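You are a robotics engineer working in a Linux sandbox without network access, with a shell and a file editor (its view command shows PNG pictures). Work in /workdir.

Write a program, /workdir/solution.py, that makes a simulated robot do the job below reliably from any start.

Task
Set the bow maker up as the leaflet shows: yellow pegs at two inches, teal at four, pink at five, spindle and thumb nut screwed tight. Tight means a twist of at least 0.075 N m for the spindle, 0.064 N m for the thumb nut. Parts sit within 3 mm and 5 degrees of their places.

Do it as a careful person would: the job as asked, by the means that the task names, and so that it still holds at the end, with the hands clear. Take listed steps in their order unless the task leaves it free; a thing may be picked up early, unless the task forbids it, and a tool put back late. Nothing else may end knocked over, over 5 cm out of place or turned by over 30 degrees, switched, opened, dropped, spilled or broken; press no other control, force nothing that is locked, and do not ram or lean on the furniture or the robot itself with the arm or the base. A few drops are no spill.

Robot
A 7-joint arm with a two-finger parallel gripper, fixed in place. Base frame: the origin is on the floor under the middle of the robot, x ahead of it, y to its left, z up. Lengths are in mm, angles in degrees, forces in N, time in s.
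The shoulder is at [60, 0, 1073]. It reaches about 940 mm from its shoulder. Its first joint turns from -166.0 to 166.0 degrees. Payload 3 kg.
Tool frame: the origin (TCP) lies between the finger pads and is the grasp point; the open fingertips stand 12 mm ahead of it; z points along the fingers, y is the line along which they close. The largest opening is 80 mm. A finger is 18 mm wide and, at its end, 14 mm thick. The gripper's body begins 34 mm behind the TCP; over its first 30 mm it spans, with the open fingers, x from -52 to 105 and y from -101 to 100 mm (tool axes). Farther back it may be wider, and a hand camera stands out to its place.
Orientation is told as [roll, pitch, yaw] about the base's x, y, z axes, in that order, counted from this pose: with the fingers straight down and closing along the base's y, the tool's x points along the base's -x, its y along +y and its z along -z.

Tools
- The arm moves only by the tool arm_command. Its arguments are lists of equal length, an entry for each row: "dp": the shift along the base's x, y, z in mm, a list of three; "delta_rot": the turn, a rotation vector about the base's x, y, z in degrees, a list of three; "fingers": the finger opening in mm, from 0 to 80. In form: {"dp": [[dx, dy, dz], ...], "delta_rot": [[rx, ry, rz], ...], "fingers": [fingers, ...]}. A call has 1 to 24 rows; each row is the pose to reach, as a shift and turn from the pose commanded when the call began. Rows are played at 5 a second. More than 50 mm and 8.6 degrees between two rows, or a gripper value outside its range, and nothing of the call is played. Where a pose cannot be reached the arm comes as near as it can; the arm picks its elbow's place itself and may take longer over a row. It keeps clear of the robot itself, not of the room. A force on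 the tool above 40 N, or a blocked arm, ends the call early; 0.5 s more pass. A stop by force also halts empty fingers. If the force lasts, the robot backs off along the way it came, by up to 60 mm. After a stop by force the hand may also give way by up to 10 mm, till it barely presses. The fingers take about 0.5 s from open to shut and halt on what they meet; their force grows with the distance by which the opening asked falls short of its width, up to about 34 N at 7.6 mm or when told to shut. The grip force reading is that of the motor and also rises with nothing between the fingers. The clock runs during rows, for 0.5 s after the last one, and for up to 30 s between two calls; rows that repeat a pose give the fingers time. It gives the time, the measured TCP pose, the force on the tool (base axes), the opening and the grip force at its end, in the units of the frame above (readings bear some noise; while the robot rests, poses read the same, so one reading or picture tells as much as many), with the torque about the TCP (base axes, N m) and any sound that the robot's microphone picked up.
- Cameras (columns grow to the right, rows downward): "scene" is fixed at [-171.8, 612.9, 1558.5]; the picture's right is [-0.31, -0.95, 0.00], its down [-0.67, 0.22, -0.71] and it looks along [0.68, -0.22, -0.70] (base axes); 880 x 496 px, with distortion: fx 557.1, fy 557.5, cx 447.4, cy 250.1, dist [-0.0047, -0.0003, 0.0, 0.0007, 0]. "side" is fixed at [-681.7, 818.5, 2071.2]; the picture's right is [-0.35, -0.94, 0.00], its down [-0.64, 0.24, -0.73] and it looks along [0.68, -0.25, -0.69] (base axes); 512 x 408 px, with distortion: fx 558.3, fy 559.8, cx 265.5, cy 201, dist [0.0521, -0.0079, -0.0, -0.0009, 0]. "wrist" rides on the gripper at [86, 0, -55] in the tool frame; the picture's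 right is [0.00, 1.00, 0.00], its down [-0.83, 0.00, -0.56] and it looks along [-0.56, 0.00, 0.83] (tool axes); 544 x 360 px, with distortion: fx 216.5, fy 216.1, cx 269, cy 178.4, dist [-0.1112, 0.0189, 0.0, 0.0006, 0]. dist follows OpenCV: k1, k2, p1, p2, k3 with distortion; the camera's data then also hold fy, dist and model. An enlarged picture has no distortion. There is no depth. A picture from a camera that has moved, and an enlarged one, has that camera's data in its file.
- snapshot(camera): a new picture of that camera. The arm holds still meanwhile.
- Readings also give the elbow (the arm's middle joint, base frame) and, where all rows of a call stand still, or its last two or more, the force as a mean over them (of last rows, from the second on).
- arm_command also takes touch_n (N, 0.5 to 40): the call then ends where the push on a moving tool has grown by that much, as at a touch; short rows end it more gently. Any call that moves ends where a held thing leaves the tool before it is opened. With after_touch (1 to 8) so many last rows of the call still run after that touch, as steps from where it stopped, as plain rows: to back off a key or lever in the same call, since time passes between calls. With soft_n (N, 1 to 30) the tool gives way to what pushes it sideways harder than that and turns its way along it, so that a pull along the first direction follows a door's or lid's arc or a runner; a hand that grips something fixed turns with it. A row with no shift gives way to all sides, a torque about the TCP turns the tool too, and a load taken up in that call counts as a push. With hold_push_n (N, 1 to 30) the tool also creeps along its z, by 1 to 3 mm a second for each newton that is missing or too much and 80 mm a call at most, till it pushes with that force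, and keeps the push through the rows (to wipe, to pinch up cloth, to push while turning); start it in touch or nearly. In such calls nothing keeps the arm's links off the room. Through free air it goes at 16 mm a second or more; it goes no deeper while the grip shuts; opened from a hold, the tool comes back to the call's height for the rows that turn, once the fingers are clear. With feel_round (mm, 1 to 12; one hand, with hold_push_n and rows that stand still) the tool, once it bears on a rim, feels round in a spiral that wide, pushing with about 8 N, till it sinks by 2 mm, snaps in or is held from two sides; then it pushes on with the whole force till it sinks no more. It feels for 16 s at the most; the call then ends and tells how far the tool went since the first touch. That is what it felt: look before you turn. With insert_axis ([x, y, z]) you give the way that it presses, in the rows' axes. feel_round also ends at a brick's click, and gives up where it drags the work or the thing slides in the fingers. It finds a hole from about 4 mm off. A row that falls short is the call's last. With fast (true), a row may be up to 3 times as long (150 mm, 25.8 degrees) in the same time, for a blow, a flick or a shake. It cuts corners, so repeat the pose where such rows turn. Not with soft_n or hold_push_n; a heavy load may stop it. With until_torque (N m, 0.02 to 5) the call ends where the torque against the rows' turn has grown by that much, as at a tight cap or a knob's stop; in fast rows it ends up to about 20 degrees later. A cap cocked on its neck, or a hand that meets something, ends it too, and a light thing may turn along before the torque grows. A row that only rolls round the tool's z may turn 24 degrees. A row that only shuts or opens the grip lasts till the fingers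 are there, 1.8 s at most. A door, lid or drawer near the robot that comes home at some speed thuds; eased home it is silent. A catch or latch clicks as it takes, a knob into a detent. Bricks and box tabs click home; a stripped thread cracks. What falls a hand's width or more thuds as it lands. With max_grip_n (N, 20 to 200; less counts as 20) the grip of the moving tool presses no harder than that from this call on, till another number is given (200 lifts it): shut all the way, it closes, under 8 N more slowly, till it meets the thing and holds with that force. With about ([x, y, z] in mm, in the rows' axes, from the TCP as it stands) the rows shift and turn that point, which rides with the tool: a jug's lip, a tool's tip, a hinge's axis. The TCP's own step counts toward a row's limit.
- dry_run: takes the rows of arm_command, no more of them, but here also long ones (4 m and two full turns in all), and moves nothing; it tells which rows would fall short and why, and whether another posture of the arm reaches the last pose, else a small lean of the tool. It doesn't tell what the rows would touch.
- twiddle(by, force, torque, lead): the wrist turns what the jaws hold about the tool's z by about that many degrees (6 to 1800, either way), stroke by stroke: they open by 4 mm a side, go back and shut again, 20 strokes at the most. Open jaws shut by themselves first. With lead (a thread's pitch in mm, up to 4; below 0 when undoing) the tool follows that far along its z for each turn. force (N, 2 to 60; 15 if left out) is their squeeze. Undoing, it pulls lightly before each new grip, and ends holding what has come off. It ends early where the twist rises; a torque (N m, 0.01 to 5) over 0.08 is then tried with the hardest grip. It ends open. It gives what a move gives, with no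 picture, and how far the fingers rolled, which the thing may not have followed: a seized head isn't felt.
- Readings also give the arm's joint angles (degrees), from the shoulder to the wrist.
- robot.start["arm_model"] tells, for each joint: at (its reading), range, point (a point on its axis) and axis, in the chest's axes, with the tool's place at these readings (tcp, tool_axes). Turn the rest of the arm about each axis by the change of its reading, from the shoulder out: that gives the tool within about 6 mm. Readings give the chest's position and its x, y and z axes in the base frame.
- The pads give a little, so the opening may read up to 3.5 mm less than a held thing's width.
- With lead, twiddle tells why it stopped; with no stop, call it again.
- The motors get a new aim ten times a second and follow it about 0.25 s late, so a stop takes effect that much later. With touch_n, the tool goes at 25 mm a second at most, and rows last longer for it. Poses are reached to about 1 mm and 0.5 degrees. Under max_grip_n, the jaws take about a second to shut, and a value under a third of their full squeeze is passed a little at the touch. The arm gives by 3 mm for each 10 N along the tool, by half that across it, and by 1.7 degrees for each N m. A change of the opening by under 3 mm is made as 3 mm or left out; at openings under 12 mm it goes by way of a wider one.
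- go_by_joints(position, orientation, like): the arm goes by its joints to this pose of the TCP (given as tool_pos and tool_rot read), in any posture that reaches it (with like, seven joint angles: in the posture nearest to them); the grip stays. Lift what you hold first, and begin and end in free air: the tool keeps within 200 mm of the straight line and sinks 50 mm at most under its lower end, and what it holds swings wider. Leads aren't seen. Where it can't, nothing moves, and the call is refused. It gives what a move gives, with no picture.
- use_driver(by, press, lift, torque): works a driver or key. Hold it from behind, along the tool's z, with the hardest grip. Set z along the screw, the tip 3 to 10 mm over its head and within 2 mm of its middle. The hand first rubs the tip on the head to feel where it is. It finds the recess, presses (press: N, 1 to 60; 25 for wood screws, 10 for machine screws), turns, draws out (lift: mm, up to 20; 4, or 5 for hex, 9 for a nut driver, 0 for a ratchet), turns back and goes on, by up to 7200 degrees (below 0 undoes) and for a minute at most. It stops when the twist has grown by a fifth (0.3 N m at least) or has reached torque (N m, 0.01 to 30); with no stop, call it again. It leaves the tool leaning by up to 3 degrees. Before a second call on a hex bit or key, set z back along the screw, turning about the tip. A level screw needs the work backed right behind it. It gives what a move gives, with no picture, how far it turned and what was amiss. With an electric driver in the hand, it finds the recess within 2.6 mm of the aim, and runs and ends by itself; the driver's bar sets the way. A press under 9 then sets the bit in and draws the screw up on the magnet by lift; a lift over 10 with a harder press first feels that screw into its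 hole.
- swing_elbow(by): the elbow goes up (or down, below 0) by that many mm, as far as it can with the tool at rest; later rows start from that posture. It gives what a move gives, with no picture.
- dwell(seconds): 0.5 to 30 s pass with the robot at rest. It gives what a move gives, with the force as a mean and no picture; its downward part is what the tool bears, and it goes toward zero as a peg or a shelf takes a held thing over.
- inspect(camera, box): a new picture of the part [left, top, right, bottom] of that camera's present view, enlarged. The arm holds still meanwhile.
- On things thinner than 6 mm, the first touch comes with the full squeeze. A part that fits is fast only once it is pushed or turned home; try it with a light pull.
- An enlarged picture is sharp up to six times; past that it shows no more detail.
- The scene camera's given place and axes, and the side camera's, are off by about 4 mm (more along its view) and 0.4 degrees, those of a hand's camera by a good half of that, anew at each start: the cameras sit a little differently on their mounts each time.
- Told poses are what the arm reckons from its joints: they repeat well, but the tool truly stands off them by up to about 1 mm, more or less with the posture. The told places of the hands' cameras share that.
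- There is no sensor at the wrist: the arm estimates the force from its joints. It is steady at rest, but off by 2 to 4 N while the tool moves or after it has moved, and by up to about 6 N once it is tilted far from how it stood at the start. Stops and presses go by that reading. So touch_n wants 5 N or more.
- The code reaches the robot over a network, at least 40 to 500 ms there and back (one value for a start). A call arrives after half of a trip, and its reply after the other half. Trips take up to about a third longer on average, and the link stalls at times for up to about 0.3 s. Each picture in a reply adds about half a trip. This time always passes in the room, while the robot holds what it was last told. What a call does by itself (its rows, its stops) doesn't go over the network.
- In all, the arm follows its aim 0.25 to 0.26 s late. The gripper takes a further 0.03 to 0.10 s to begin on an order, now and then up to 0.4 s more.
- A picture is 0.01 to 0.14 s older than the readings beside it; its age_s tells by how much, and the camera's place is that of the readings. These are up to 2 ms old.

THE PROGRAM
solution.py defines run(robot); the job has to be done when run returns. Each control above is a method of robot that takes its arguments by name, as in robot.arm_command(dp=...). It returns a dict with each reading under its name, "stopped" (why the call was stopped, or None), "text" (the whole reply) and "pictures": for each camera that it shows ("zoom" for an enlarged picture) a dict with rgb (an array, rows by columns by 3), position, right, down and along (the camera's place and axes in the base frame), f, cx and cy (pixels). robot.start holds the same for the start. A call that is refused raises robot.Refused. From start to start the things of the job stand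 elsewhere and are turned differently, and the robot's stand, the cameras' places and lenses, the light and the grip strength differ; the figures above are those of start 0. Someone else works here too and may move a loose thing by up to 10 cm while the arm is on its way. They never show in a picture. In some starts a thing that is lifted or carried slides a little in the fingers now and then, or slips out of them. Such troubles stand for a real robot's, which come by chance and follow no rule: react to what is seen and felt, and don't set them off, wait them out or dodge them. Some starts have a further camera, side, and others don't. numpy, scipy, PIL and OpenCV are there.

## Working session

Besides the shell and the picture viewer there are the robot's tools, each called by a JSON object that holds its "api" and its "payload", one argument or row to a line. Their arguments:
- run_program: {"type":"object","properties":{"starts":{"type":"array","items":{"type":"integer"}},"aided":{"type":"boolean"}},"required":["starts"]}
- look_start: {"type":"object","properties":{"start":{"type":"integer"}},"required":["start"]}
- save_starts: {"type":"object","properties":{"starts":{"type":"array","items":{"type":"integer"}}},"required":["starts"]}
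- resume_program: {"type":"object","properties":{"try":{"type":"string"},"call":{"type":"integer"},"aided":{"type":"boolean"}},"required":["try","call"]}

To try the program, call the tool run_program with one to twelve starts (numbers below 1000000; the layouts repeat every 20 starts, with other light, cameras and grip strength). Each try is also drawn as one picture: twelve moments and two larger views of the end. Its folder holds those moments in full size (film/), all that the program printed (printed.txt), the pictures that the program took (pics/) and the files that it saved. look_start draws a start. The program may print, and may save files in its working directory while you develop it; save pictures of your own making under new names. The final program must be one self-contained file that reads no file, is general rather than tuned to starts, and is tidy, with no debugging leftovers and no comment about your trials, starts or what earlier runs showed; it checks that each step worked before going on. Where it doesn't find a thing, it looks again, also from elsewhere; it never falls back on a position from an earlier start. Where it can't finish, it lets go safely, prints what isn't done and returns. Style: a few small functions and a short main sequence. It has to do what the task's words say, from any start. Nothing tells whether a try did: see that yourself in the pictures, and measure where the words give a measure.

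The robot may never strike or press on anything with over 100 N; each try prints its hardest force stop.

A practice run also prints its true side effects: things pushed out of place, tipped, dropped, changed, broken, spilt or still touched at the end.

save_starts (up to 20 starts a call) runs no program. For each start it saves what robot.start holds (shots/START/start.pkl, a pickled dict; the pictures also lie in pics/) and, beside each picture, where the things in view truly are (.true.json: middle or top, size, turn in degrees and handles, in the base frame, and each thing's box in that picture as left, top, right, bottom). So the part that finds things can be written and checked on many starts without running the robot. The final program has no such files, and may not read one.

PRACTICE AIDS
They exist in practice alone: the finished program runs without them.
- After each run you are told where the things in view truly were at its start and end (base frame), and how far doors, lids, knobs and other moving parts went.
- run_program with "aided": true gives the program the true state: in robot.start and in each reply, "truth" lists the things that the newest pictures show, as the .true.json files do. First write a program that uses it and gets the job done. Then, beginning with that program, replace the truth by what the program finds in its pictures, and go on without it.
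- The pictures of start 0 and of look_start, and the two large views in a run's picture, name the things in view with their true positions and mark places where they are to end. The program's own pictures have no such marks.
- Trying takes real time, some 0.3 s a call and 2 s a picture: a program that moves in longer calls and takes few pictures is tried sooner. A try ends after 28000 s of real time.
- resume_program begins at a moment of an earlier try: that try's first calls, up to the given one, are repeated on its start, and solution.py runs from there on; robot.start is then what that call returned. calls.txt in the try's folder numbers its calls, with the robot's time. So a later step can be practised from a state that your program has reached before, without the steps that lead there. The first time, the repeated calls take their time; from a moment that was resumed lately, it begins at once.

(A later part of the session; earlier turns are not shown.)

```bash
cd /workdir && cat src/10_geometry.py src/20_things.py src/25_kit.py
```

```text
"""Sets the bow maker up as its leaflet shows. Lengths are in mm, angles in degrees."""
import contextlib
import functools
import itertools
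from dataclasses import dataclass, replace

import cv2
import numpy as np
from scipy.ndimage import gaussian_filter1d
from scipy.spatial.transform import Rotation


class Failure(Exception):
    """A step did not work."""


# ---------------------------------------------------------------- poses (4 x 4 matrices)

X, Y, Z = np.eye(3)


def pose(place=(0, 0, 0), turn=(0, 0, 0)):
    result = np.eye(4)
    result[:3, :3] = cv2.Rodrigues(np.radians(np.asarray(turn, float)))[0]
    result[:3, 3] = place
    return result


def spin(turn):
    return pose(turn=turn)


def placed(frame, place):
    result = frame.copy()
    result[:3, 3] = place
    return result


def raised(frame, height):
    return pose(height * Z) @ frame


def inverse(frame):
    return np.linalg.inv(frame)


def apply(frame, points):
    return np.asarray(points, float) @ frame[:3, :3].T + frame[:3, 3]


def length(vectors):
    return np.linalg.norm(vectors, axis=-1)


def unit(vectors):
    return vectors / np.maximum(length(vectors), 1e-9)[..., None]


def heading(vector):
    return np.degrees(np.arctan2(vector[1], vector[0]))


def wrap(angle):
    return (angle + 180) % 360 - 180


def turn_of(frame):
    return Rotation.from_matrix(frame[:3, :3]).as_rotvec(degrees=True)


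def turn_between(start, end):
    """The least turn that takes one direction to another."""
    axis = np.cross(start, end)
    return unit(axis) * np.degrees(np.arctan2(length(axis), start @ end))


def tilt_of(frame):
    return np.degrees(np.arccos(np.clip(frame[2, 2], -1, 1)))


def grid(xs, ys, z=0.0):
    x, y = np.meshgrid(xs, ys)
    return np.stack([x, y, np.full(x.shape, z)], axis=-1)


def circle(count):
    angles = np.arange(count) * 2 * np.pi / count
    return np.stack([np.cos(angles), np.sin(angles), 0 * angles], axis=-1)


def distinct(frames, gap):
    """These poses in their order, without those that are within the gap of an earlier one."""
    while len(frames):
        yield frames[0]
        frames = frames[np.linalg.norm((frames - frames[0]) * [0, 0, 25, 1], axis=(1, 2)) > gap]
# ---------------------------------------------------------------- shapes

CORNERS = np.array(list(itertools.product((-1, 0, 1), repeat=3)))


@dataclass(frozen=True, eq=False)
class Solid:
    """A box, or a cylinder round z, in the axes of the thing that it belongs to."""
    middle: np.ndarray
    half: np.ndarray
    round: bool
    colour: str

    def distance(self, points):
        """How far points lie outside it."""
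        local = np.abs(points - self.middle)
        if self.round:
            gaps = [np.hypot(local[..., 0], local[..., 1]) - self.half[0], local[..., 2] - self.half[2]]
        else:
            gaps = [local[..., axis] - self.half[axis] for axis in range(3)]
        return np.sqrt(sum(np.maximum(gap, 0) ** 2 for gap in gaps)) + np.minimum(np.maximum.reduce(gaps), 0)

    def entry(self, eye, rays):
        """At which multiple of each ray from the eye it is met (infinity for a miss)."""
        start, rays = eye - self.middle, rays + 1e-9
        ends = (-self.half - start) / rays, (self.half - start) / rays
        near, far = np.minimum(*ends).max(-1), np.maximum(*ends).min(-1)
        if self.round:
            a, b = (rays[..., :2] ** 2).sum(-1), rays[..., :2] @ start[:2]
            root = np.sqrt(np.maximum(b * b - a * (start[:2] @ start[:2] - self.half[0] ** 2), 0))
            near, far = np.maximum(near, (-b - root) / a), np.minimum(far, (root - b) / a)
        return np.where((near < far) & (near > 0), near, np.inf)

    def edges(self, step, eye=None):
        """Points on its edges and their directions; a cylinder's flanks are those seen from the eye."""
        if self.round:
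            radius, rise = self.half[0], self.half[2] * Z
            rim = circle(max(12, int(2 * np.pi * radius / step)))
            points, along = [rim * radius - rise, rim * radius + rise], [np.cross(Z, rim)] * 2
            flanks = circle(8)
            if eye is not None:
                toward = (eye - self.middle) * [1, 1, 0]
                angle = np.degrees(np.arccos(radius / max(length(toward), radius)))
                flanks = [apply(spin(side * angle * Z), unit(toward)) for side in (-1, 1)]
            lines = [(radius * flank, rise) for flank in flanks]
        else:
            points, along = [], []
            lines = [(np.roll([0, a, b], axis) * self.half, np.roll(X, axis) * self.half)
                     for axis in range(3) for a in (-1, 1) for b in (-1, 1)]
        for middle, reach in lines:
            shares = np.linspace(-1, 1, 2 * round(2 * length(reach) / step) + 1)[1::2]
            points.append(middle + shares[:, None] * reach)
            along.append(np.tile(unit(reach), (len(shares), 1)))
        return np.vstack(points) + self.middle, np.vstack(along)

    def wire(self):
        corners = np.zeros((0, 3)) if self.round else self.middle + self.half * CORNERS
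        return np.vstack([self.edges(3 + self.half.max() / 12)[0], corners])

    def filling(self, count):
        """Up to so many points, spread evenly through it."""
        shares = (np.arange(count)[:, None] * [0.81917, 0.67104, 0.5497] + 0.5) % 1
        points = self.middle + (2 * shares - 1) * self.half
        return points[self.distance(points) < 0]


def slab(xs, ys, zs, colour=""):
    return Solid(np.mean([xs, ys, zs], axis=1), np.ptp([xs, ys, zs], axis=1) / 2, False, colour)


def rod(width, zs, colour="", x=0.0, y=0.0):
    return Solid(np.array([x, y, np.mean(zs)]), np.array([width, width, np.ptp(zs)]) / 2, True, colour)


def hole(width, z, x=0.0, y=0.0):
    return rod(width, (z - 0.02, z + 0.02), "hole", x, y)


def bore(width, end):
    return hole(width, -end), hole(width, end)


@dataclass(eq=False)
class Thing:
    name: str
    solids: list
    frame: np.ndarray = None
    rests: tuple = ()       # its poses over whatever it can stand or lie on
    load: tuple = ()        # the look of what stands in it, to know it by
    margin: float = 0.0     # room to leave round it, on top of the usual
    homes: tuple = ()       # where it may be kept: a block's name and a pose in it
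    faces_robot: bool = False
    fixed: bool = False     # fitted to the board

    def at(self, frame):
        return replace(self, frame=frame)

    @property
    def place(self):
        return self.frame[:3, 3]

    @property
    def body(self):
        return [solid for solid in self.solids if solid.colour != "hole"]

    def outline(self):
        return apply(self.frame, np.vstack([solid.wire for solid in self.body]))

    def distance(self, points):
        local = apply(inverse(self.frame), points)
        return np.minimum.reduce([solid.distance(local) for solid in self.body])

    def entries(self, eye, rays):
        back = inverse(self.frame)
        eye, rays = apply(back, eye), rays @ self.frame[:3, :3]
        return np.array([solid.entry(eye, rays) for solid in self.body])
# ---------------------------------------------------------------- the kit
# The board's axes: x along it, y away from its figures, z up, from the point on its top between the dowel holes.

INCH = 25.4
BOARD_HEIGHT, HOLE_DEPTH, SPINDLE_TOP = 22.0, 18.0, 80.0
PEG_HOLES = [(side * inches * INCH, 0.0) for side in (-1, 1) for inches in (2, 3, 4, 5)]
DOWEL_HOLES = [(0.0, 10.5), (0.0, -10.5)]
SOCKETS = list(itertools.product((-21, 21), (-66, -22, 22, 66)))
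INSERT, SLOT = (-210.0, -6.0), (-160.0, -6.0)
BOARD = [slab((-252, 148), (-51, 39), (-BOARD_HEIGHT, 0), "wood"),
         *(slab((x - 11, x + 11), (-73, 61), (-BOARD_HEIGHT, -19)) for x in (-204, 100)),
         slab((-163.6, -156.4), (-18.5, 6.5), (-0.52, -0.48), "hole"), hole(15, 0, *INSERT),
         *(hole(12.5, -0.5, *at) for at in PEG_HOLES), *(hole(10.5, -0.5, *at) for at in DOWEL_HOLES)]


@dataclass(eq=False)
class Part(Thing):
    width: float = 0.0      # between the fingers
    holds: tuple = ()       # where it is taken, along its axis
    seat: tuple = ()        # where it belongs, in the board's axes
    squeeze: float = 200.0  # the hardest grip that it bears, in newtons
    pitch: float = 0.0      # of its thread, if it has one
    run_in: float = 0.0     # how far above its seat its thread touches


def standing(height):
    return pose(height * Z)


def lying(height, tilt=90):
    return pose(height * Z, tilt * Y)


def surroundings():
    leaflet = [slab((-210, 210), (0, 3), (0, 302), "print"),
               *(slab((-210, 210), (3, 135 - 0.45 * z), (z, z + 75)) for z in (0, 75, 150, 225))]
    return [Thing("leaflet", leaflet, rests=(spin(-14 * X),), margin=6, faces_robot=True),
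            Thing("peg block", [slab((-40, 40), (-88, 88), (-8, 8), "wood")], rests=(standing(8),),
                  load=[rod(12, (8, 58), "yellow teal pink dowel", *at) for at in SOCKETS]),
            Thing("spindle block", [slab((-40, 40), (-70, 70), (-8, 8), "wood"), rod(10.6, (8, 24), "wood", 0, -44),
                                    hole(9, 8, 0, 44)], rests=(standing(8),),
                  load=[rod(44, (16, 20), "cork", 0, -44), slab((-12, 12), (-1, 5), (8, 78), "white")])]


def pin(name, colour, width, tall, at):
    half = tall / 2
    return Part(name, [rod(width - 0.2, (-half, half), colour)], rests=(standing(half + 4), lying(width / 2)),
                width=width, holds=(half - 13, half - 7, half - 22), seat=(*at, half - HOLE_DEPTH),
                homes=[("peg block", pose((*socket, half - 4))) for socket in SOCKETS])


def parts_in_order():
    spindle = [rod(27.6, (-6, 6), "brass"), rod(12, (6, 61), "steel glare"),
               rod(7.5, (-15, -6), "steel"), rod(5.6, (61, 74), "steel")]
    reel = [rod(52, (-19, 19), "ribbon white glare"), *bore(13.2, 20),
            rod(55.2, (-20, -19), "white glare"), rod(55.2, (19, 20), "white glare")]
    guide = [slab((-3, 3), (-12, 12), (-41, 41), "white"),
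             *(slab((face - 0.02, face + 0.02), (-3, 3), (-8, 33), "hole") for face in (-3, 3))]
    return [
        Part("spindle", spindle, rests=(lying(14.5, 98),), width=12, holds=(50, 38, 24, 56), seat=(*INSERT, 6),
             pitch=1.25, run_in=8),
        Part("cork washer", [rod(43.8, (-2, 2), "cork"), *bore(14, 2)], rests=(standing(2),), squeeze=20,
             width=44, holds=(7.5, 11.4), seat=(*INSERT, 14), homes=[("spindle block", pose((0, -44, 18)))]),
        Part("reel", reel, rests=(standing(20), lying(27.5)), width=55, holds=(18, 8), seat=(*INSERT, 36),
             squeeze=20),
        Part("wooden disc", [rod(37.8, (-5, 5), "brown"), *bore(13.2, 4.5)], rests=(standing(5), lying(19)),
             width=38, holds=(9.5, 11.5), seat=(*INSERT, 61)),
        Part("thumb nut", [rod(25.8, (-7, 7), "brass"), *bore(6.5, 6.5)], rests=(standing(7), lying(13)),
             width=26, holds=(8, 10), seat=(*INSERT, 75.4), pitch=1, run_in=9.6),
        Part("ribbon guide", guide, rests=(standing(45), lying(3)),
             width=24, holds=(28, 35, 18), seat=(*SLOT, 41 - HOLE_DEPTH),
             homes=[("spindle block", pose((0, 2, 37), 90 * Z))]),
        *(pin(f"{which} dowel", "dowel", 10, 110, at) for which, at in zip(("far", "near"), DOWEL_HOLES)),
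        *(pin(f"{which} {colour} peg", colour, 12, 62, (side * inches * INCH, 0))
          for colour, inches in (("yellow", 2), ("teal", 4), ("pink", 5))
          for which, side in (("left", -1), ("right", 1)))]


# ---------------------------------------------------------------- the hand, in the tool's axes

SHOULDER = np.array([60.0, 0.0, 1073.0])
DOWN = spin(180 * Y)
OPEN = 80.0
CAMERA = pose((85.6, 0, -54.7), -34.2 * Y) @ spin(90 * Z)
HAND_BODY = [slab((-24, 24), (-105, 105), (-70, -32.5)), slab((-35, 35), (-105, 105), (-108, -62)),
             slab((-56, -25), (-20, 20), (-82, -41)), slab((70, 112), (-17, 17), (-88, -44)),
             slab((28, 78), (-17, 17), (-108, -65)), rod(98, (-150, -108)), rod(150, (-290, -150))]


@functools.cache
def hand_solids(opening):
    return HAND_BODY + [slab((-half, half), side * (opening / 2 + np.array(ys)), zs) for side in (-1, 1)
                        for half, ys, zs in ((9, (0, 14), (-7, 12)), (10, (4, 21), (-17, -7)), (11, (9, 27), (-34, -17)))]


def wrist_of(tool):
    """Where the forearm ends, in the tool's axes."""
    return 88 * unit(apply(inverse(tool), SHOULDER) * [1, 1, 0]) - 207 * Z


def hand(tool, opening):
    x, y, z = wrist_of(tool)
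    return Thing("hand", [*hand_solids(round(opening)), rod(116, (z - 30, z + 30), "", x, y)], tool)
```

```bash
cd /workdir && cat src/30_view.py src/40_edges.py
```

```text
# ---------------------------------------------------------------- pictures

class View:
    """A picture with its camera's pose (axes: right, down, along)."""

    def __init__(self, picture, frame=None, hand=None):
        self.picture, self.hand = picture, hand
        self.rgb = np.asarray(picture["rgb"], np.float32)
        self.size = np.array(self.rgb.shape[1::-1])
        self.frame = self.told_frame() if frame is None else frame

    def told_frame(self):
        axes = np.array([self.picture[name] for name in ("right", "down", "along")]).T
        return pose(self.picture["position"], turn_of(axes))

    @property
    def eye(self):
        return self.frame[:3, 3]

    def project(self, points):
        lens = self.picture
        local = (np.asarray(points, float) - self.eye) @ self.frame[:3, :3]
        flat = local[..., :2] / np.maximum(local[..., 2:], 1e-3)
        if "dist" in lens:
            k1, k2, p1, p2, k3 = lens["dist"]
            flat = np.clip(flat, -9, 9)
            r2 = np.minimum((flat ** 2).sum(-1, keepdims=True), 3.5)
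            flat = (flat * (1 + r2 * (k1 + r2 * (k2 + r2 * k3)))
                    + 2 * flat.prod(-1, keepdims=True) * [p1, p2] + (r2 + 2 * flat ** 2) * [p2, p1])
        return flat * [lens["f"], lens.get("fy", lens["f"])] + [lens["cx"], lens["cy"]]

    def rays(self, pixels):
        lens = self.picture
        matrix = np.array([[lens["f"], 0, lens["cx"]], [0, lens.get("fy", lens["f"]), lens["cy"]], [0, 0, 1]], float)
        flat = cv2.undistortPoints(pixels.reshape(-1, 1, 2), matrix, np.array(lens.get("dist", [0] * 5), float))
        return unit(np.insert(flat.reshape(pixels.shape), 2, 1, axis=-1)) @ self.frame[:3, :3].T

    def scale(self, points):
        """Pixels to the millimetre at these points."""
        return self.picture["f"] / np.maximum((points - self.eye) @ self.frame[:3, 2], 1)

    def contains(self, pixels, border=1):
        return ((pixels >= border) & (pixels <= self.size - 1 - border)).all(-1)

    def hidden(self, points, things):
        rays = points - self.eye
        first = np.min([thing.entries(self.eye, rays).min(0) for thing in things], axis=0)
        return (1 - first) * length(rays) > 1.0

    def box_round(self, points):
        """The part of the picture to enlarge so that it shows these points."""
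        pixels = np.clip(self.project(points).reshape(-1, 2), 0, self.size)
        low, high = pixels.min(0), pixels.max(0)
        half = self.size / 2 * np.clip(((high - low) / self.size).max(), 1 / 6, 1)
        middle = np.clip((low + high) / 2, half, self.size - half)
        return [int(round(edge)) for edge in (*(middle - half), *(middle + half))]


def sample(image, pixels):
    """The image's values at a two-dimensional array of pixel places."""
    pixels = np.clip(pixels, -9, 9000).astype(np.float32)
    return cv2.remap(image, pixels, None, cv2.INTER_LINEAR, borderMode=cv2.BORDER_REPLICATE)
# ---------------------------------------------------------------- fitting a shape to the edges in pictures

def outline_in(view, thing, others):
    """The points of the thing's edges that the view shows, with the directions along them and outward."""
    eye = apply(inverse(thing.frame), view.eye)
    solids = [solid for solid in thing.solids if solid.colour]
    points, along = zip(*(solid.edges(np.clip(solid.half.max() / 20, 1.2, 6), eye) for solid in solids))
    outward = [(each - solid.middle) / np.maximum(solid.half, 1) for each, solid in zip(points, solids)]
    points, along, outward = (np.vstack(each) @ thing.frame[:3, :3].T for each in (points, along, outward))
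    points += thing.place
    seen = view.contains(view.project(points), 4) & ~view.hidden(points, [thing, *others])
    return points[seen], along[seen], outward[seen]


class Trace:
    """The visible outline of a thing in a view, and the edges of the picture that lie near each of its points."""

    def __init__(self, view, thing, others, reach):
        self.points, along, outward = outline_in(view, thing, [view.hand, *others])
        self.across = unit(np.cross(along, self.points - view.eye))
        self.across *= np.where((self.across * outward).sum(-1, keepdims=True) < 0, -1, 1)
        self.offsets = self.strengths = np.zeros((0, 5))
        self.pixel = 1 / view.scale(self.points)
        if seen.any():
            self.find_edges(view, along, reach)

    def find_edges(self, view, along, reach):
        step = max(np.median(self.pixel) / 2, 0.07)
        offsets = step * np.arange(-int(reach / step) - 4, int(reach / step) + 5)
        lines = self.points[:, None] + offsets[:, None] * self.across[:, None]
        colours = np.mean([sample(view.rgb, view.project(lines + shift * max(0.3, 1.5 * step) * along[:, None]))
                           for shift in range(-2, 3)], axis=0)
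        change = length(gaussian_filter1d(colours, 2.0, axis=1, order=1, mode="nearest") @ CONTRAST.T)
        before, here, after = change[:, :-2], change[:, 1:-1], change[:, 2:]
        contrast = here / (colours[:, 1:-1].mean(-1) + 25) * ((here > before) & (here >= after))
        exact = offsets[1:-1] + step * (after - before) / np.maximum(2 * (2 * here - before - after), 1e-6)
        best = np.argsort(-contrast, axis=1)[:, :5]
        self.offsets = np.take_along_axis(exact, best, 1)
        self.strengths = 1 - np.exp(-(np.take_along_axis(contrast, best, 1) / 0.025) ** 2)

    def slopes(self, frame):
        """How far each point moves across its edge for a shift along, or a turn about, the axes of a frame."""
        moments = np.cross(self.points - frame[:3, 3], self.across)
        return np.hstack([self.across @ frame[:3, :3], np.radians(moments @ frame[:3, :3])])


CONTRAST = np.array([[0.33, 0.33, 0.33], [1.8, -1.8, 0], [0.6, 0.6, -1.2]])
OUTLINE_DOUBT = 0.12


def align(traces, slopes, doubt, blur):
    """The change, of about the size of the doubt, that lays the outlines on the edges, and the share that then fits."""
    offsets, strengths, pixel = (np.concatenate([getattr(trace, name) for trace in traces])
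                                 for name in ("offsets", "strengths", "pixel"))
    if len(offsets) < 12:
        return 0 * doubt, 0.0
    slopes = np.insert(np.vstack(slopes) * doubt, 0, OUTLINE_DOUBT, axis=1)

    def matches(change, width):
        return strengths * np.exp(-0.5 * ((offsets - (slopes @ change)[:, None]) / np.maximum(width, 0.6 * pixel)[:, None]) ** 2)

    trials = np.random.default_rng(0).normal(size=(400, len(doubt) + 1)) * np.linspace(0, 1.2, 400)[:, None] ** 0.5
    change = max(trials, key=lambda trial: matches(trial, blur).max(1).mean() - 0.003 * trial @ trial)
    for width in np.geomspace(1.5 * blur, blur / 2, 12):
        match = matches(change, width)
        weights, aims = match.max(1) / np.maximum(width, 0.6 * pixel) ** 2, offsets[np.arange(len(match)), match.argmax(1)]
        weighted = slopes.T * weights * 20 / len(match)
        change = np.linalg.solve(weighted @ slopes + np.eye(len(change)), weighted @ aims)
    return change[1:] * doubt, matches(change, blur).max(1).mean()


def fit(thing, views, others, doubt, pivot=None):
    """The thing's pose by the views, and how well it fits. The doubt is that of its shift and turn at the pivot."""
    doubt = np.array(doubt, float)
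    pivot = pose(thing.place) if pivot is None else pivot
    for blur, share in ((max(doubt[:3].max() / 3, 0.5), 1.0), (0.4, 0.4)):
        traces = [Trace(view, thing, others, 7 * blur) for view in views]
        change, quality = align(traces, [trace.slopes(pivot) for trace in traces], share * doubt, blur)
        thing = thing.at(pivot @ pose(change[:3], change[3:]) @ inverse(pivot) @ thing.frame)
    return thing.frame, quality


def sweep(thing, view, spread, pivot, count=12000):
    """Out of many poses round the thing's own, those whose outlines run most along edges of the picture."""
    changes = np.random.default_rng(0).normal(size=(count, 6)) * np.linspace(0.2, 1.5, count)[:, None] * spread
    moves = np.tile(np.eye(4), (count, 1, 1))
    moves[:, :3, 3], moves[:, :3, :3] = changes[:, :3], Rotation.from_rotvec(changes[:, 3:], degrees=True).as_matrix()
    moves = pivot @ moves @ inverse(pivot)
    points, along, _ = outline_in(view, thing, [])
    some = np.linspace(0, len(points) - 1, 90).astype(int)
    pixels, ahead = (view.project(each[some] @ moves[:, :3, :3].transpose(0, 2, 1) + moves[:, None, :3, 3])
                     for each in (points, points + along))
    normals = unit(ahead - pixels) @ [1j, -1]
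    edges = sample(edge_field(view, view.scale(thing.place)), pixels) @ [1, 1j] * view.contains(pixels)
    frames = moves[np.argsort(-(edges / normals ** 2).real.mean(-1))] @ thing.frame
    return distinct(frames, 4)


def edge_field(view, scale):
    """At each pixel, the direction across the edges within a millimetre or so, with its angle doubled."""
    smooth = cv2.GaussianBlur(view.rgb, (0, 0), max(1, 0.3 * scale))
    down, right = np.gradient(smooth @ CONTRAST.T, axis=(0, 1)) / (smooth.mean(-1, keepdims=True) + 25) * scale
    field = ((right + 1j * down) ** 2).sum(-1)
    field /= abs(field) + 0.1 ** 2
    return cv2.GaussianBlur(np.dstack([field.real, field.imag]).astype(np.float32), (0, 0), 0.7 * scale)
```

```bash
cd /workdir && cat src/45_colour.py src/50_arm.py src/55_cell.py
```

```text
# ---------------------------------------------------------------- finding a shape by its colours
# A tint is log(red / green), log(blue / green) and log(brightness), each less that of the table top.

TINTS = {"table": [((0.005, 0.005, 0), (0.055, 0.075, 0.9))],
         "print": [((0.12, 0.09, 0.1), (0.06, 0.08, 0.7)), ((0.22, -0.1, -0.3), (0.13, 0.25, 0.6))],
         "wood": [((0.27, -0.13, 0.05), (0.07, 0.09, 0.6))],
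         "cork": [((0.29, -0.04, 0.1), (0.09, 0.08, 0.45))],
         "white": [((0.12, 0.1, 0.3), (0.07, 0.08, 0.6)), ((0.18, 0.02, 0.05), (0.06, 0.08, 0.5))],
         "glare": [((0, 0.17, 0.55), (0.13, 0.1, 0.45))],
         "ribbon": [((0.7, 0.32, -0.4), (0.45, 0.22, 0.6))],
         "steel": [((0.12, 0.08, -0.1), (0.085, 0.1, 0.6))],
         "brown": [((0.37, -0.08, -0.55), (0.1, 0.13, 0.45)), ((0.27, 0.05, -0.1), (0.09, 0.08, 0.35))],
         "dowel": [((0.37, -0.2, -0.95), (0.14, 0.13, 0.45))],
         "brass": [((0.31, -0.6, -0.3), (0.16, 0.3, 0.8))],
         "yellow": [((0.33, -1.1, -0.3), (0.1, 0.55, 0.7))],
         "teal": [((-0.6, 0.11, -0.5), (0.47, 0.13, 0.6))],
         "pink": [((0.59, 0.3, 0), (0.14, 0.2, 0.5))]}


def tint_of(rgb):
    shade = np.log(rgb + 10)
    return np.stack([shade[..., 0] - shade[..., 1], shade[..., 2] - shade[..., 1], shade.mean(-1)], axis=-1)


def likeness(tints, colour):
    """How much tints look like a colour, from 0 to 1; not a number where there is no colour to go by."""
    if not colour:
        return np.full(tints.shape[:-1], np.nan)
    gaps = np.min([(((tints - mean) / span) ** 2).sum(-1) for name in colour.split() for mean, span in TINTS[name]], 0)
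    return 1 / (1 + gaps ** 2)


class Evidence:
    """Where a view shows a colour that the things already known don't account for."""

    def __init__(self, view, table_tint, known):
        self.view = view
        tints = tint_of(cv2.GaussianBlur(view.rgb, (0, 0), 0.8)) - table_tint
        self.likeness = functools.cache(functools.partial(likeness, tints))
        self.rays = view.rays(grid(*(np.arange(0.0, size) for size in view.size))[..., :2].copy())
        self.depth = np.full(tints.shape[:2], 1e4)
        self.expected = likeness(tints, "")
        for thing in (view.hand, *known):
            self.account_for(thing)

    def render(self, thing):
        """The box round the thing, and in it its depth and how much the picture looks like it."""
        corners = np.vstack([solid.middle + solid.half * CORNERS for solid in thing.body])
        pixels = np.clip(self.view.project(apply(thing.frame, corners)), 2, self.view.size).astype(int)
        (left, top), (right, bottom) = pixels.min(0) - 2, pixels.max(0) + 3
        box = np.s_[top:bottom, left:right]
        depths = thing.entries(self.view.eye, self.rays[box])
        looks = np.array([self.likeness(solid.colour)[box] for solid in thing.body])
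        return box, depths.min(0), np.take_along_axis(looks, depths.argmin(0)[None], 0)[0]

    def account_for(self, thing):
        box, depth, looks = self.render(thing)
        nearer = depth < self.depth[box]
        self.depth[box][nearer], self.expected[box][nearer] = depth[nearer], np.maximum(looks[nearer], 0.3)

    def gain(self, thing):
        """How many more pixels the thing accounts for than it contradicts, and how many it covers."""
        box, depth, looks = self.render(thing)
        support = (looks - self.expected[box])[depth < self.depth[box]]
        return np.array([np.nansum(support), np.isfinite(support).sum()])

    def support(self, points, colour):
        """The weighted support for each row of points being of that colour, and the weight."""
        pixels = self.view.project(points)
        column, row = np.moveaxis(np.clip(pixels + 0.5, 0, self.view.size - 1).astype(int), -1, 0)
        support = self.likeness(colour)[row, column] - self.expected[row, column]
        in_sight = self.view.contains(pixels) & (length(points - self.view.eye) < self.depth[row, column] + 2)
        weights = self.view.scale(points) * (in_sight & np.isfinite(support))
        return np.array([np.nansum(support * weights, -1), weights.sum(-1)])


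def gain(thing, evidence):
    return sum(each.gain(thing) for each in evidence)


def presence(thing, evidence):
    """How well the views bear out that the thing is there, from -1 to 1."""
    explained, covered = gain(thing, evidence)
    return explained / (covered + 20)


def likely_poses(thing, rest, floor, evidence):
    """A rough search for the thing, resting in this way on any point of the floor."""
    core, size = thing.body[0], max(solid.half.max() for solid in thing.body)
    probes = (floor + rest[:3, 3])[:, None] + 0.6 * core.half[:2].min() * circle(4)
    support, weight = sum(each.support(probes, core.colour) for each in evidence)
    seeds = floor[np.argsort(-support / (weight + 1))[:int(100 + size ** 2 / 3)]][::1 + int(size / 30) ** 2]
    turns = [0] if tilt_of(rest) < 1 and core.round else range(0, 360, 12)
    frames = np.array([pose(seed, turn * Z) @ rest for seed in seeds for turn in turns])
    if thing.faces_robot:
        frames = frames[(frames[:, :3, 1] * unit(frames[:, :3, 3] * [1, 1, 0])).sum(-1) > 0.3]
    areas = np.array([solid.half.prod() ** (2 / 3) for solid in thing.body])
    support, weight = sum(each.support(solid.filling(count) @ frames[:, :3, :3].transpose(0, 2, 1)
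                                       + frames[:, None, :3, 3], solid.colour) for each in evidence
                          for solid, count in zip(thing.body, 1 + (50 * areas / areas.sum()).astype(int)))
    return distinct(frames[np.argsort(-support / (weight + 8))], 20)


def search(thing, floor, evidence):
    """For each way that the thing can rest, the pose in which it accounts for most of what the views show."""
    thing = replace(thing, solids=[solid for solid in (*thing.body, *thing.load) if solid.colour])
    for rest in thing.rests:
        rough = itertools.islice(likely_poses(thing, rest, floor, evidence), 3)
        found = [climb(thing.at(frame), evidence) for frame in rough]
        if found:
            yield max(found, key=lambda each: gain(each, evidence)[0] * abs(presence(each, evidence))).frame


def climb(thing, evidence):
    size = max(solid.half.max() for solid in thing.body)
    stride, best = 2 + size / 10, gain(thing, evidence)[0]
    while stride > 0.9:
        before = best
        for x, y, turn in stride * np.vstack([np.eye(3), -np.eye(3)]):
            moved = thing.at(placed(spin(np.degrees(turn / size) * Z) @ thing.frame, thing.place + [x, y, 0]))
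            explained = gain(moved, evidence)[0]
            if explained > best + 0.1:
                thing, best = moved, explained
        if best == before:
            stride /= 2
    return thing
# ---------------------------------------------------------------- the arm

MID_ROLL = 45.0     # the tool's yaw, counted from its bearing, with the last joint in the middle of its range


def bearing(tool):
    return heading(tool[:3, 3] - 207 * tool[:3, 2] - SHOULDER)


def lean_and_roll(tool):
    """The turn that tilts the tool from upright, and about how far its last joint is from the middle."""
    lean = turn_between(-Z, tool[:3, 2])
    return lean, wrap(heading(-(spin(-lean) @ tool)[:3, 0]) - bearing(tool) - MID_ROLL)


def upright(place, roll=0.0):
    return pose(place, (heading(place - SHOULDER) + MID_ROLL + roll) * Z) @ DOWN


def stretch(tool):
    return length(apply(tool, wrist_of(tool)) - SHOULDER)


def outward_lean(tool):
    """How far the fingers point away from the robot. From about 30 degrees on, the wrist may flip over."""
    return np.degrees(np.arcsin(tool[:2, 2] @ unit((tool[:3, 3] - SHOULDER)[:2])))


def between(start, end, step=40.0, turn=7.5):
    """Poses on the straight way from one to another, turning the way that the last joint allows."""
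    (lean, roll), (end_lean, end_roll) = lean_and_roll(start), lean_and_roll(end)
    yaw = end_roll - roll + wrap(bearing(end) - bearing(start))
    yaw = wrap(yaw) if abs(yaw) > 335 else yaw
    shift = end[:3, 3] - start[:3, 3]
    count = 1 + int(max(length(shift) / step, (abs(yaw) + length(end_lean - lean)) / turn))
    return [placed(spin(lean + share * (end_lean - lean)) @ spin(share * yaw * Z) @ spin(-lean) @ start,
                   start[:3, 3] + share * shift) for share in np.arange(1, count + 1) / count]


class Arm:
    def __init__(self, robot):
        self.robot, self.opening, self.is_shut = robot, OPEN, False
        self.held = self.grip = None    # the part in the fingers, and the tool's pose in that part's axes
        self.note(robot.start)

    def note(self, reply):
        turn = Rotation.from_euler("xyz", reply["tool_rot"], degrees=True).as_rotvec(degrees=True)
        self.tool, self.width = pose(reply["tool_pos"], turn) @ DOWN, reply["gripper_width"]
        if self.held:
            self.held.frame = self.tool @ inverse(self.grip)
            if self.width < 2:
                lost, self.held = self.held, None
                lost.frame = None
                raise Failure(f"the {lost.name} slipped out of the fingers")
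        return reply["stopped"]

    def rows(self, path):
        return dict(dp=[(tool[:3, 3] - self.tool[:3, 3]).tolist() for tool in path],
                    delta_rot=[turn_of(tool @ inverse(self.tool)).tolist() for tool in path],
                    fingers=[0.0 if self.is_shut else float(self.opening)] * len(path))

    def follow(self, path, **options):
        """Go through these poses, and tell why that stopped early, if it did."""
        for first in range(0, len(path), 22):
            stopped = self.note(self.robot.arm_command(**self.rows(path[first:first + 22]), **options))
            if stopped:
                return stopped

    def move(self, goal, step=40.0):
        stopped = self.follow(between(self.tool, goal, step) + [goal])
        miss = inverse(goal) @ self.tool
        if stopped or length(miss[:3, 3]) > 6 or length(turn_of(miss)) > 3:
            raise Failure(f"the arm stopped short: {stopped or 'out of reach'}")

    def feel(self, goal, force=8.0, step=4.0):
        """Go slowly, and tell whether something was in the way."""
        return bool(self.follow(between(self.tool, goal, step), touch_n=force))

    def can_follow(self, stops):
        path = [tool for leg in zip([self.tool, *stops], stops) for tool in between(*leg, step=500, turn=90)]
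        return not self.robot.dry_run(**self.rows(path[:24])).get("would fall short")

    def back_off(self, distance):
        self.move(self.tool @ pose(-distance * Z), step=20)

    def open(self, opening):
        self.held, self.opening, self.is_shut = None, min(opening, OPEN), False
        self.follow([self.tool])

    def shut(self, force):
        self.is_shut = True
        self.follow([self.tool] * 2, max_grip_n=force)
# ---------------------------------------------------------------- what is known of the workplace

class Cell:
    def __init__(self, robot):
        self.robot, self.arm = robot, Arm(robot)
        self.mount, self.lens, self.table_tint = CAMERA, None, None
        self.board, self.table, self.walls = Thing("board", BOARD), Thing("table", []), Thing("walls", [], margin=10)
        self.parts = parts_in_order()
        self.loose = {thing.name: thing for thing in surroundings() + sorted(
            self.parts, key=lambda part: (not part.homes, -sum(solid.half.prod() for solid in part.body)))}

    def things(self, *but):
        """All things whose places are known."""
        return [thing for thing in (self.board, self.table, self.walls, *self.loose.values())
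                if thing.frame is not None and thing not in but]

    def seat(self, part):
        return self.board.frame @ pose(part.seat)

    def view(self, points=None):
        """A picture by the hand's camera, enlarged round these points if any are given."""
        camera, fingers = self.arm.tool @ self.mount, hand(self.arm.tool, self.arm.width)
        if points is None or self.lens is None:
            picture = self.lens = self.robot.snapshot(camera="wrist")["pictures"]["wrist"]
        if points is not None:
            box = View(self.lens, camera).box_round(points)
            picture = self.robot.inspect(camera="wrist", box=box)["pictures"]["zoom"]
        return View(picture, camera, fingers)

    def close_up(self, thing, border=10.0):
        return self.view(thing.outline()[::3, None] + border * CORNERS)


# ---------------------------------------------------------------- keeping clear of things

class Room:
    """The obstacles, ready for asking how far something stays from them."""

    def __init__(self, things):
        self.things = things
        self.broad = [thing for thing in things if thing.body[0].half[:2].max() > 15]
        outlines = [thing.outline() for thing in things]
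        self.points = np.vstack(outlines)
        self.margins = np.repeat([thing.margin for thing in things], [len(outline) for outline in outlines])

    def clearance(self, mover):
        outline = mover.outline()
        near = ((self.points > outline.min(0) - 30) & (self.points < outline.max(0) + 30)).all(-1)
        return min((mover.distance(self.points[near]) - self.margins[near]).min(initial=20),
                   *(thing.distance(outline).min() - thing.margin for thing in self.broad))

    def hides(self, eye, point):
        return any(thing.entries(eye, point - eye).min() < 0.97 for thing in self.things)


def travel(cell, goal):
    """Take the hand, with what it holds, to a pose by the lowest way that is clear."""
    arm, room = cell.arm, Room(cell.things(cell.arm.held))

    def clearance(tool):
        load = [arm.held.at(tool @ inverse(arm.grip))] if arm.held else []
        return min(map(room.clearance, [hand(tool, arm.width if arm.held else arm.opening), *load]))

    def least(stops):
        return min(clearance(tool) + max(0, 10 - 0.2 * min(length(tool - end).sum() for end in (arm.tool, goal)))
                   for leg in zip([arm.tool, *stops], stops) for tool in between(*leg, step=15, turn=8))

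    best = -np.inf, None
    for stops in routes(cell, arm.tool, goal):
        best = max(best, (least(stops), stops), key=lambda each: each[0])
        if best[0] > 8:
            break
    if best[0] < min(0, clearance(arm.tool)):
        raise Failure("there is no clear way for the hand")
    for stop in best[1]:
        if stop is goal or min(length(stop - end).sum() for end in (arm.tool, goal)) > 0.01:
            arm.move(stop)


def routes(cell, start, goal):
    ends = apply(inverse(cell.board.frame), [start[:3, 3], goal[:3, 3]])
    front = apply(cell.board.frame, [np.clip(ends[:, 0].mean(), -200, 100), -70, 0])
    for lift in (0, 15, 35, 60, 90, 130, 180, 260):
        height = max(start[2, 3], goal[2, 3]) + lift
        up, over = (raised(tool, height - tool[2, 3]) for tool in (start, goal))
        yield up, over, goal
        if lift >= 60:
            yield up, *(placed(tool, [*front[:2], height]) for tool in (start, goal)), over, goal
```

```bash
cd /workdir && cat src/60_survey.py src/70_plan.py
```

```text
# ---------------------------------------------------------------- finding the board

TABLE_HEIGHTS = (740, 700, 780, 820, 660, 860, 900)


def spot_board(view, height):
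    """How well the board's pattern of dark marks shows at this height, and in which pose."""
    step = 3.0
    plane = grid(np.arange(-900, 1100, step), np.arange(-1000, 1000, step), height)
    pixels = view.project(plane)
    shade = np.log(sample(view.rgb[..., 0], pixels) + 8)
    spots = np.minimum(cv2.morphologyEx(shade, cv2.MORPH_BLACKHAT, np.ones((7, 7))), 0.6) * view.contains(pixels)
    marks = np.array([*PEG_HOLES, *np.add(PEG_HOLES, (0, -35)), *DOWEL_HOLES, *np.add(SLOT, [(0, -6), (0, 6)]), INSERT])
    patch, best = grid(*[np.arange(-86, 87) * step] * 2), (0, None)
    for yaw in range(0, 360, 3):
        local = apply(spin(-yaw * Z), patch)
        inside = BOARD[0].distance(local) <= 0
        marked = np.zeros(inside.shape)
        marked[inside] = length(local[inside][:, None, :2] - marks).min(-1) < 6.5
        kernel = marked / marked.sum() - 1.5 * inside / inside.sum()
        _, score, _, (column, row) = cv2.minMaxLoc(cv2.filter2D(spots, -1, kernel))
        if score > best[0]:
            best = score, pose(plane[row, column], yaw * Z)
    return best


def overviews(cell):
    """Pictures of the room: by the fixed cameras, then by the hand's camera from several sides."""
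    for camera in ("scene", "side"):
        with contextlib.suppress(cell.robot.Refused):
            yield View(cell.robot.snapshot(camera=camera)["pictures"][camera])
    for angle in (60, 20, -20, -60):
        cell.arm.move(upright(SHOULDER + apply(spin(angle * Z), [420, 0, 30]), -MID_ROLL))
        yield cell.view()


def over_board(cell, x, y, z):
    """The upright pose, within reach, nearest to this place in the board's axes."""
    offset = apply(cell.board.frame, [x, y, z]) - SHOULDER
    offset[:2] = unit(offset[:2]) * np.clip(length(offset[:2]), 340, 740)
    return placed(cell.board.frame @ spin(90 * Z) @ DOWN, SHOULDER + offset)


def find_board(cell):
    for view in overviews(cell):
        for height in TABLE_HEIGHTS:
            score, cell.board.frame = spot_board(view, height + BOARD_HEIGHT)
            if score > 0.19:
                cell.arm.move(over_board(cell, -50, -60, 240))
                near = cell.view()
                for doubt in ([12, 12, 6, 0, 0, 1.5], [4, 4, 4, 0, 0, 1]):
                    cell.board.frame, quality = fit(cell.board, [near], [], doubt)
                if quality > 0.5:
                    return
    raise Failure("the board was not found")


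def calibrate(cell):
    """Work out the board's pose, and how the camera sits on the hand, from several views of the board."""
    views = []
    for x, yaw, pitch, roll in ((20, 0, 0, -20), (0, -75, 0, 0), (-30, 0, -25, 0), (-60, 75, 0, 0),
                                (-90, 0, 0, 20), (-170, 0, 0, 0)):
        aim = cell.board.frame @ pose((x, -25, 0))
        cell.arm.move(aim @ spin((90 + yaw) * Z) @ DOWN @ spin(pitch * Y + roll * X) @ pose(-160 * Z))
        views.append(cell.view(apply(aim, 100 * circle(12))))
    doubt = np.array([3, 3, 3, 0, 0, 0.5, 3, 3, 4, 0.4, 0.4, 0.4])
    for blur, share in ((1.5, 1), (0.7, 0.5), (0.4, 0.5), (0.4, 0.5)):
        for view in views:
            view.frame = view.hand.frame @ cell.mount
        traces = [Trace(view, cell.board, [], 7 * blur) for view in views]
        slopes = [np.hstack([trace.slopes(cell.board.frame), -trace.slopes(view.frame)])
                  for trace, view in zip(traces, views)]
        change, quality = align(traces, slopes, share * doubt, blur)
        cell.board.frame = cell.board.frame @ pose(change[:3], change[3:6])
        cell.mount = cell.mount @ pose(change[6:9], change[9:])
    if quality < 0.45:
        raise Failure("the views of the board don't agree")


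# ---------------------------------------------------------------- finding the loose things

LOOKOUTS = ([(-340, -100, 240), (-120, -120, 240), (90, -120, 240), (290, -100, 240)],
            [(300, 10, 190), (100, 30, 190), (-110, 30, 190), (-330, 10, 190)],
            [(-400, -220, 260), (-150, -240, 260), (100, -240, 260), (350, -220, 260)])


def measure_table(cell, views):
    """Take the table's colour from beside the board, and its extent from where that colour shows."""
    local = grid(np.arange(-800, 800, 4.0), np.arange(-500, 500, 4.0), -BOARD_HEIGHT)
    points, beside = apply(cell.board.frame, local), abs(BOARD[0].distance(local) - 45) < 30
    tints = np.array([tint_of(sample(view.rgb, view.project(points))) for view in views])
    seen = np.array([view.contains(view.project(points)) & ~view.hidden(points, [view.hand]) for view in views])
    cell.table_tint = np.median(tints[seen & beside], axis=0)
    top = (seen & (likeness(tints - cell.table_tint, "table") > 0.6)).any(0)
    _, labels = cv2.connectedComponents(cv2.medianBlur(top.astype(np.uint8), 7))
    top = local[labels == 1 + np.bincount(labels[beside], minlength=2)[1:].argmax()]
    (left, front, _), (right, back, _) = top.min(0), top.max(0)
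    cell.table.solids = [slab((left, right), (front, back), (-80, -BOARD_HEIGHT), "table")]
    cell.walls.solids = [slab(xs, ys, (-80, 800)) for xs, ys in (
        ((left, right), (back, back + 300)), ((left - 300, left), (front, back)), ((right, right + 300), (front, back)))]
    cell.table.frame = cell.walls.frame = cell.board.frame


def floor_for(cell, thing):
    """Points on all the tops that the thing can have come to rest on."""
    bases = [cell.table]
    if isinstance(thing, Part):
        bases += [base for base in cell.things() if base.body[0].colour == "wood"]
    tops = [(base.frame, base.body[0].middle - base.body[0].half, base.body[0].middle + base.body[0].half)
            for base in bases]
    return np.vstack([apply(frame, grid(np.arange(low[0], high[0], 5), np.arange(low[1], high[1], 5), high[2]))
                      .reshape(-1, 3) for frame, low, high in tops])


def settle(cell, thing, guesses, evidence):
    """Put the thing at the best of these guesses, if the views bear one out."""
    views, best, thing.frame = [each.view for each in evidence], 0, None
    for guess in guesses:
        if presence(thing.at(guess), evidence) > 0:
            frame, quality = fit(thing.at(guess), views, cell.things(thing), [2, 2, 0, 0, 0, 2])
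            support = presence(thing.at(frame), evidence)
            if support > 0.04 and quality > 0.3 and (support + 0.2) * quality > best:
                best, thing.frame = (support + 0.2) * quality, frame
    if best:
        for each in evidence:
            each.account_for(thing)
    return bool(best)


def take_stock(cell, views):
    """Check each loose thing against the views, and search for those that aren't where they were."""
    loose = [thing for thing in cell.loose.values() if not thing.fixed]
    evidence = [Evidence(view, cell.table_tint, cell.things(*loose)) for view in views]
    for thing in loose:
        if thing.frame is not None:
            settle(cell, thing, [thing.frame], evidence)
    for thing in loose:
        homes = [cell.loose[name].frame @ home for name, home in thing.homes if cell.loose[name].frame is not None]
        if thing.frame is None and not settle(cell, thing, homes, evidence):
            settle(cell, thing, search(thing, floor_for(cell, thing), evidence), evidence)


def survey(cell):
    """Look over the table, from more and more places, till every loose thing is found."""
    views = []
    for lookouts in LOOKOUTS:
        for lookout in lookouts:
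            travel(cell, over_board(cell, *lookout))
            if cell.arm.opening < OPEN:
                cell.arm.open(OPEN)
            views.append(cell.view())
        measure_table(cell, views)
        take_stock(cell, views)
        if all(thing.frame is not None for thing in cell.loose.values()):
            break


def anything_moved(cell):
    """Whether a picture from here contradicts the known place of a loose thing."""
    loose = [thing for thing in cell.things() if thing.name in cell.loose and not thing.fixed]
    evidence = Evidence(cell.view(), cell.table_tint, cell.things(*loose))
    for thing in sorted(loose, key=lambda each: -each.outline()[:, 2].max()):
        explained, covered = evidence.gain(thing)
        if explained < -0.25 * covered - 40:
            return True
        evidence.account_for(thing)
    return False
# ---------------------------------------------------------------- choosing how to take a part and where to put it

STANDOFF = 55.0     # from where the hand looks at a part before it takes it


@dataclass
class Plan:
    cost: float
    grip: np.ndarray        # the tool's pose in the part's axes
    width: float
    opening: float
    source: np.ndarray = None
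    target: np.ndarray = None


def is_lying(frame):
    return tilt_of(frame) > 45


def grip_from_aside(hold, pitch, bite):
    """Fingers pitched from pointing along the part's axis, with their tips reaching past it by the bite."""
    reach = abs(spin(pitch * Y)[0, :3]) @ [9, 0, 12]
    return pose((np.sign(pitch) * (reach - bite), 0, hold), pitch * Y) @ DOWN


def grips(part, straight):
    """The ways to hold the part; with straight, only those along its axis."""
    holds = [(0.6 * rank, hold, part.width) for rank, hold in enumerate(part.holds)]
    if straight or not is_lying(part.frame):
        ways = [(cost + abs(pitch) / 10, pose(hold * Z, pitch * Y) @ DOWN, width) for cost, hold, width in holds
                for pitch in ((0,) if straight else (0, 15, -15, 30, -30, 45, -45))]
    else:
        collar = part.name == "spindle"
        bites = (12, 7, 4.7, 3.7) if part.body[0].round else (4.7, 1.7)
        ways = [(cost + 12 / bite, grip_from_aside(hold, side * pitch, bite), width)
                for cost, hold, width in holds + [(2, 0, 28 if collar else part.width)]
                for pitch in (48, 58, 75, 90, 115, 135) for side in (1, -1) for bite in bites]
        ways += [(7 + abs(shift) / 4, pose((-19.4, shift, 0), 90 * Y) @ spin(side * Z), 12)
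                 for side in (90, -90) for shift in (0, -5, 5) if collar]
    return [Plan(cost + extra, grip, width, width + play)
            for cost, grip, width in ways for extra, play in ((0, 10), (3, 6))]


def alike_poses(part, frame):
    """The poses in which the part is the same as in this one."""
    turns = range(0, 360, 15 if part.body[0].round else 180)
    flips = (0, 180) if is_lying(frame) and len(part.body) != 4 and part.body[0].round else (0,)
    return [frame @ spin(flip * X) @ spin(turn * Z) for flip in flips for turn in turns]


def stances(cell, room, part, plan, frames):
    """Those poses of the part in which the hand has room to hold it so, each with a cost."""
    result = []
    for extra, frame in frames:
        tool = frame @ plan.grip
        lean, roll = lean_and_roll(tool)
        if length(lean) > 62 or abs(roll) > 150 - length(lean) / 2 or stretch(tool) > 704:
            continue
        hands = [hand(tool @ pose(-back * Z), plan.opening) for back in (0, 25, STANDOFF)]
        if min(cell.table.distance(hands[0].outline()).min(), hands[0].distance(part.at(frame).outline()).min()) < 1.2:
            continue
        clearance = room.clearance(hands[0])
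        if clearance > 1.2 and min(map(room.clearance, hands[1:])) > 1.2:
            blind = room.hides((hands[1].frame @ cell.mount)[:3, 3], apply(frame, plan.grip[2, 3] / 2 * Z))
            strain = (length(lean) / 20 + abs(roll + MID_ROLL) / 200 + max(0, stretch(tool) - 680) / 10
                      + max(0, outward_lean(tool) - 25) / 5)
            result.append((extra + strain + 0.7 * max(0, 7 - clearance) + 2 * blind, roll, frame))
    return result


def plan_move(cell, part, targets, straight=False):
    """The best way to bring the part to one of these poses, the earlier ones first, or None."""
    room, plans = Room(cell.things(part, cell.table)), []
    sources = [(0, frame) for frame in alike_poses(part, part.frame)]
    targets = [(0.3 * rank, frame) for rank, target in enumerate(targets) for frame in alike_poses(part, target)]
    for plan in sorted(grips(part, straight), key=lambda each: each.cost):
        if len(plans) > 8 and plans[8].cost < plan.cost:
            break
        starts = stances(cell, room, part, plan, sources)
        ends = stances(cell, room, part, plan, targets) if starts else []
        plans += [replace(plan, cost=plan.cost + start[0] + end[0] + abs(start[1] - end[1]) / 200,
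                          source=start[2], target=end[2]) for start in starts for end in ends]
        plans.sort(key=lambda each: each.cost)
    for plan in plans[:4] + plans[4::1 + len(plans) // 20]:
        take, leave = plan.source @ plan.grip, plan.target @ plan.grip
        if cell.arm.can_follow([take @ pose(-STANDOFF * Z), take, raised(take, 80), raised(leave, 60), leave]):
            return plan


def free_spots(cell, part):
    """Clear places on the table, the nearest first, each with its x pointing at the robot."""
    spots = apply(cell.board.frame, grid(np.arange(-420, 420, 20), np.arange(-200, -90, 15), -BOARD_HEIGHT)).reshape(-1, 3)
    room = np.min([thing.distance(spots + 5 * Z) for thing in cell.things(part, cell.table)], axis=0)
    overhang = cell.table.distance(spots[:, None] + 70 * circle(8)).max(1)
    chosen = []
    for spot in spots[np.argsort(length(spots - part.place) / 15 + np.maximum(85 - room, 0) + 2 * overhang)]:
        if all(length(spot - other) > 50 for other in chosen):
            chosen.append(spot)
    return [pose(spot, heading(SHOULDER - spot) * Z) for spot in chosen[:5]]


def stands(cell, part):
    """Free places where the part can be stood upright for a moment."""
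    if part.name == "spindle":
        frames = [cell.board.frame @ pose((*at, part.seat[2])) for at in PEG_HOLES[1::2]]
    elif part.seat[:2] == INSERT:
        frames = [spot @ part.rests[0] for spot in free_spots(cell, part)]
    else:
        frames = [cell.loose[name].frame @ home for name, home in part.homes if cell.loose[name].frame is not None]
    others = [other for other in cell.things(part) if isinstance(other, Part)]
    return [frame for frame in frames if all(other.distance(part.at(frame).outline()).min() > 8 for other in others)]


def beds(cell, part):
    """Free places where the part can be laid down so that a leaning hand can take it."""
    room, found = Room(cell.things(part, cell.table)), []
    leaning = [Plan(0, grip_from_aside(part.holds[0], pitch, 1.7), part.width, part.width + 20) for pitch in (48, -48)]
    for (rank, spot), turn in itertools.product(enumerate(free_spots(cell, part)), (30, -30, 60, -60, 90, -90, 125, -125)):
        bed = spot @ spin(turn * Z) @ part.rests[-1]
        bed = pose((bed[:3, 3] - part.at(bed).outline().mean(0)) * [1, 1, 0]) @ bed
        costs = [stance[0] for plan in leaning
                 for stance in stances(cell, room, part, plan, [(0, bed), (0, bed @ spin(180 * Z))])]
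        if costs and room.clearance(part.at(bed)) > 15:
            found.append((min(costs) + 0.3 * rank, bed))
    return [bed for _, bed in sorted(found, key=lambda each: each[0])[:6]]


def choose_move(cell, part):
    """The next move of the part, and whether it ends at the part's seat."""
    drops = (0, 3, 30) if part.seat[:2] == INSERT and not part.pitch else (part.run_in,)
    plan = plan_move(cell, part, [raised(cell.seat(part), drop) for drop in drops], straight=part.pitch > 0)
    if plan:
        return plan, True
    for stopovers in (stands, beds) if is_lying(part.frame) else (stands,):
        plan = plan_move(cell, part, stopovers(cell, part))
        if plan:
            return plan, False
    raise Failure(f"there is no room to take the {part.name}")
```

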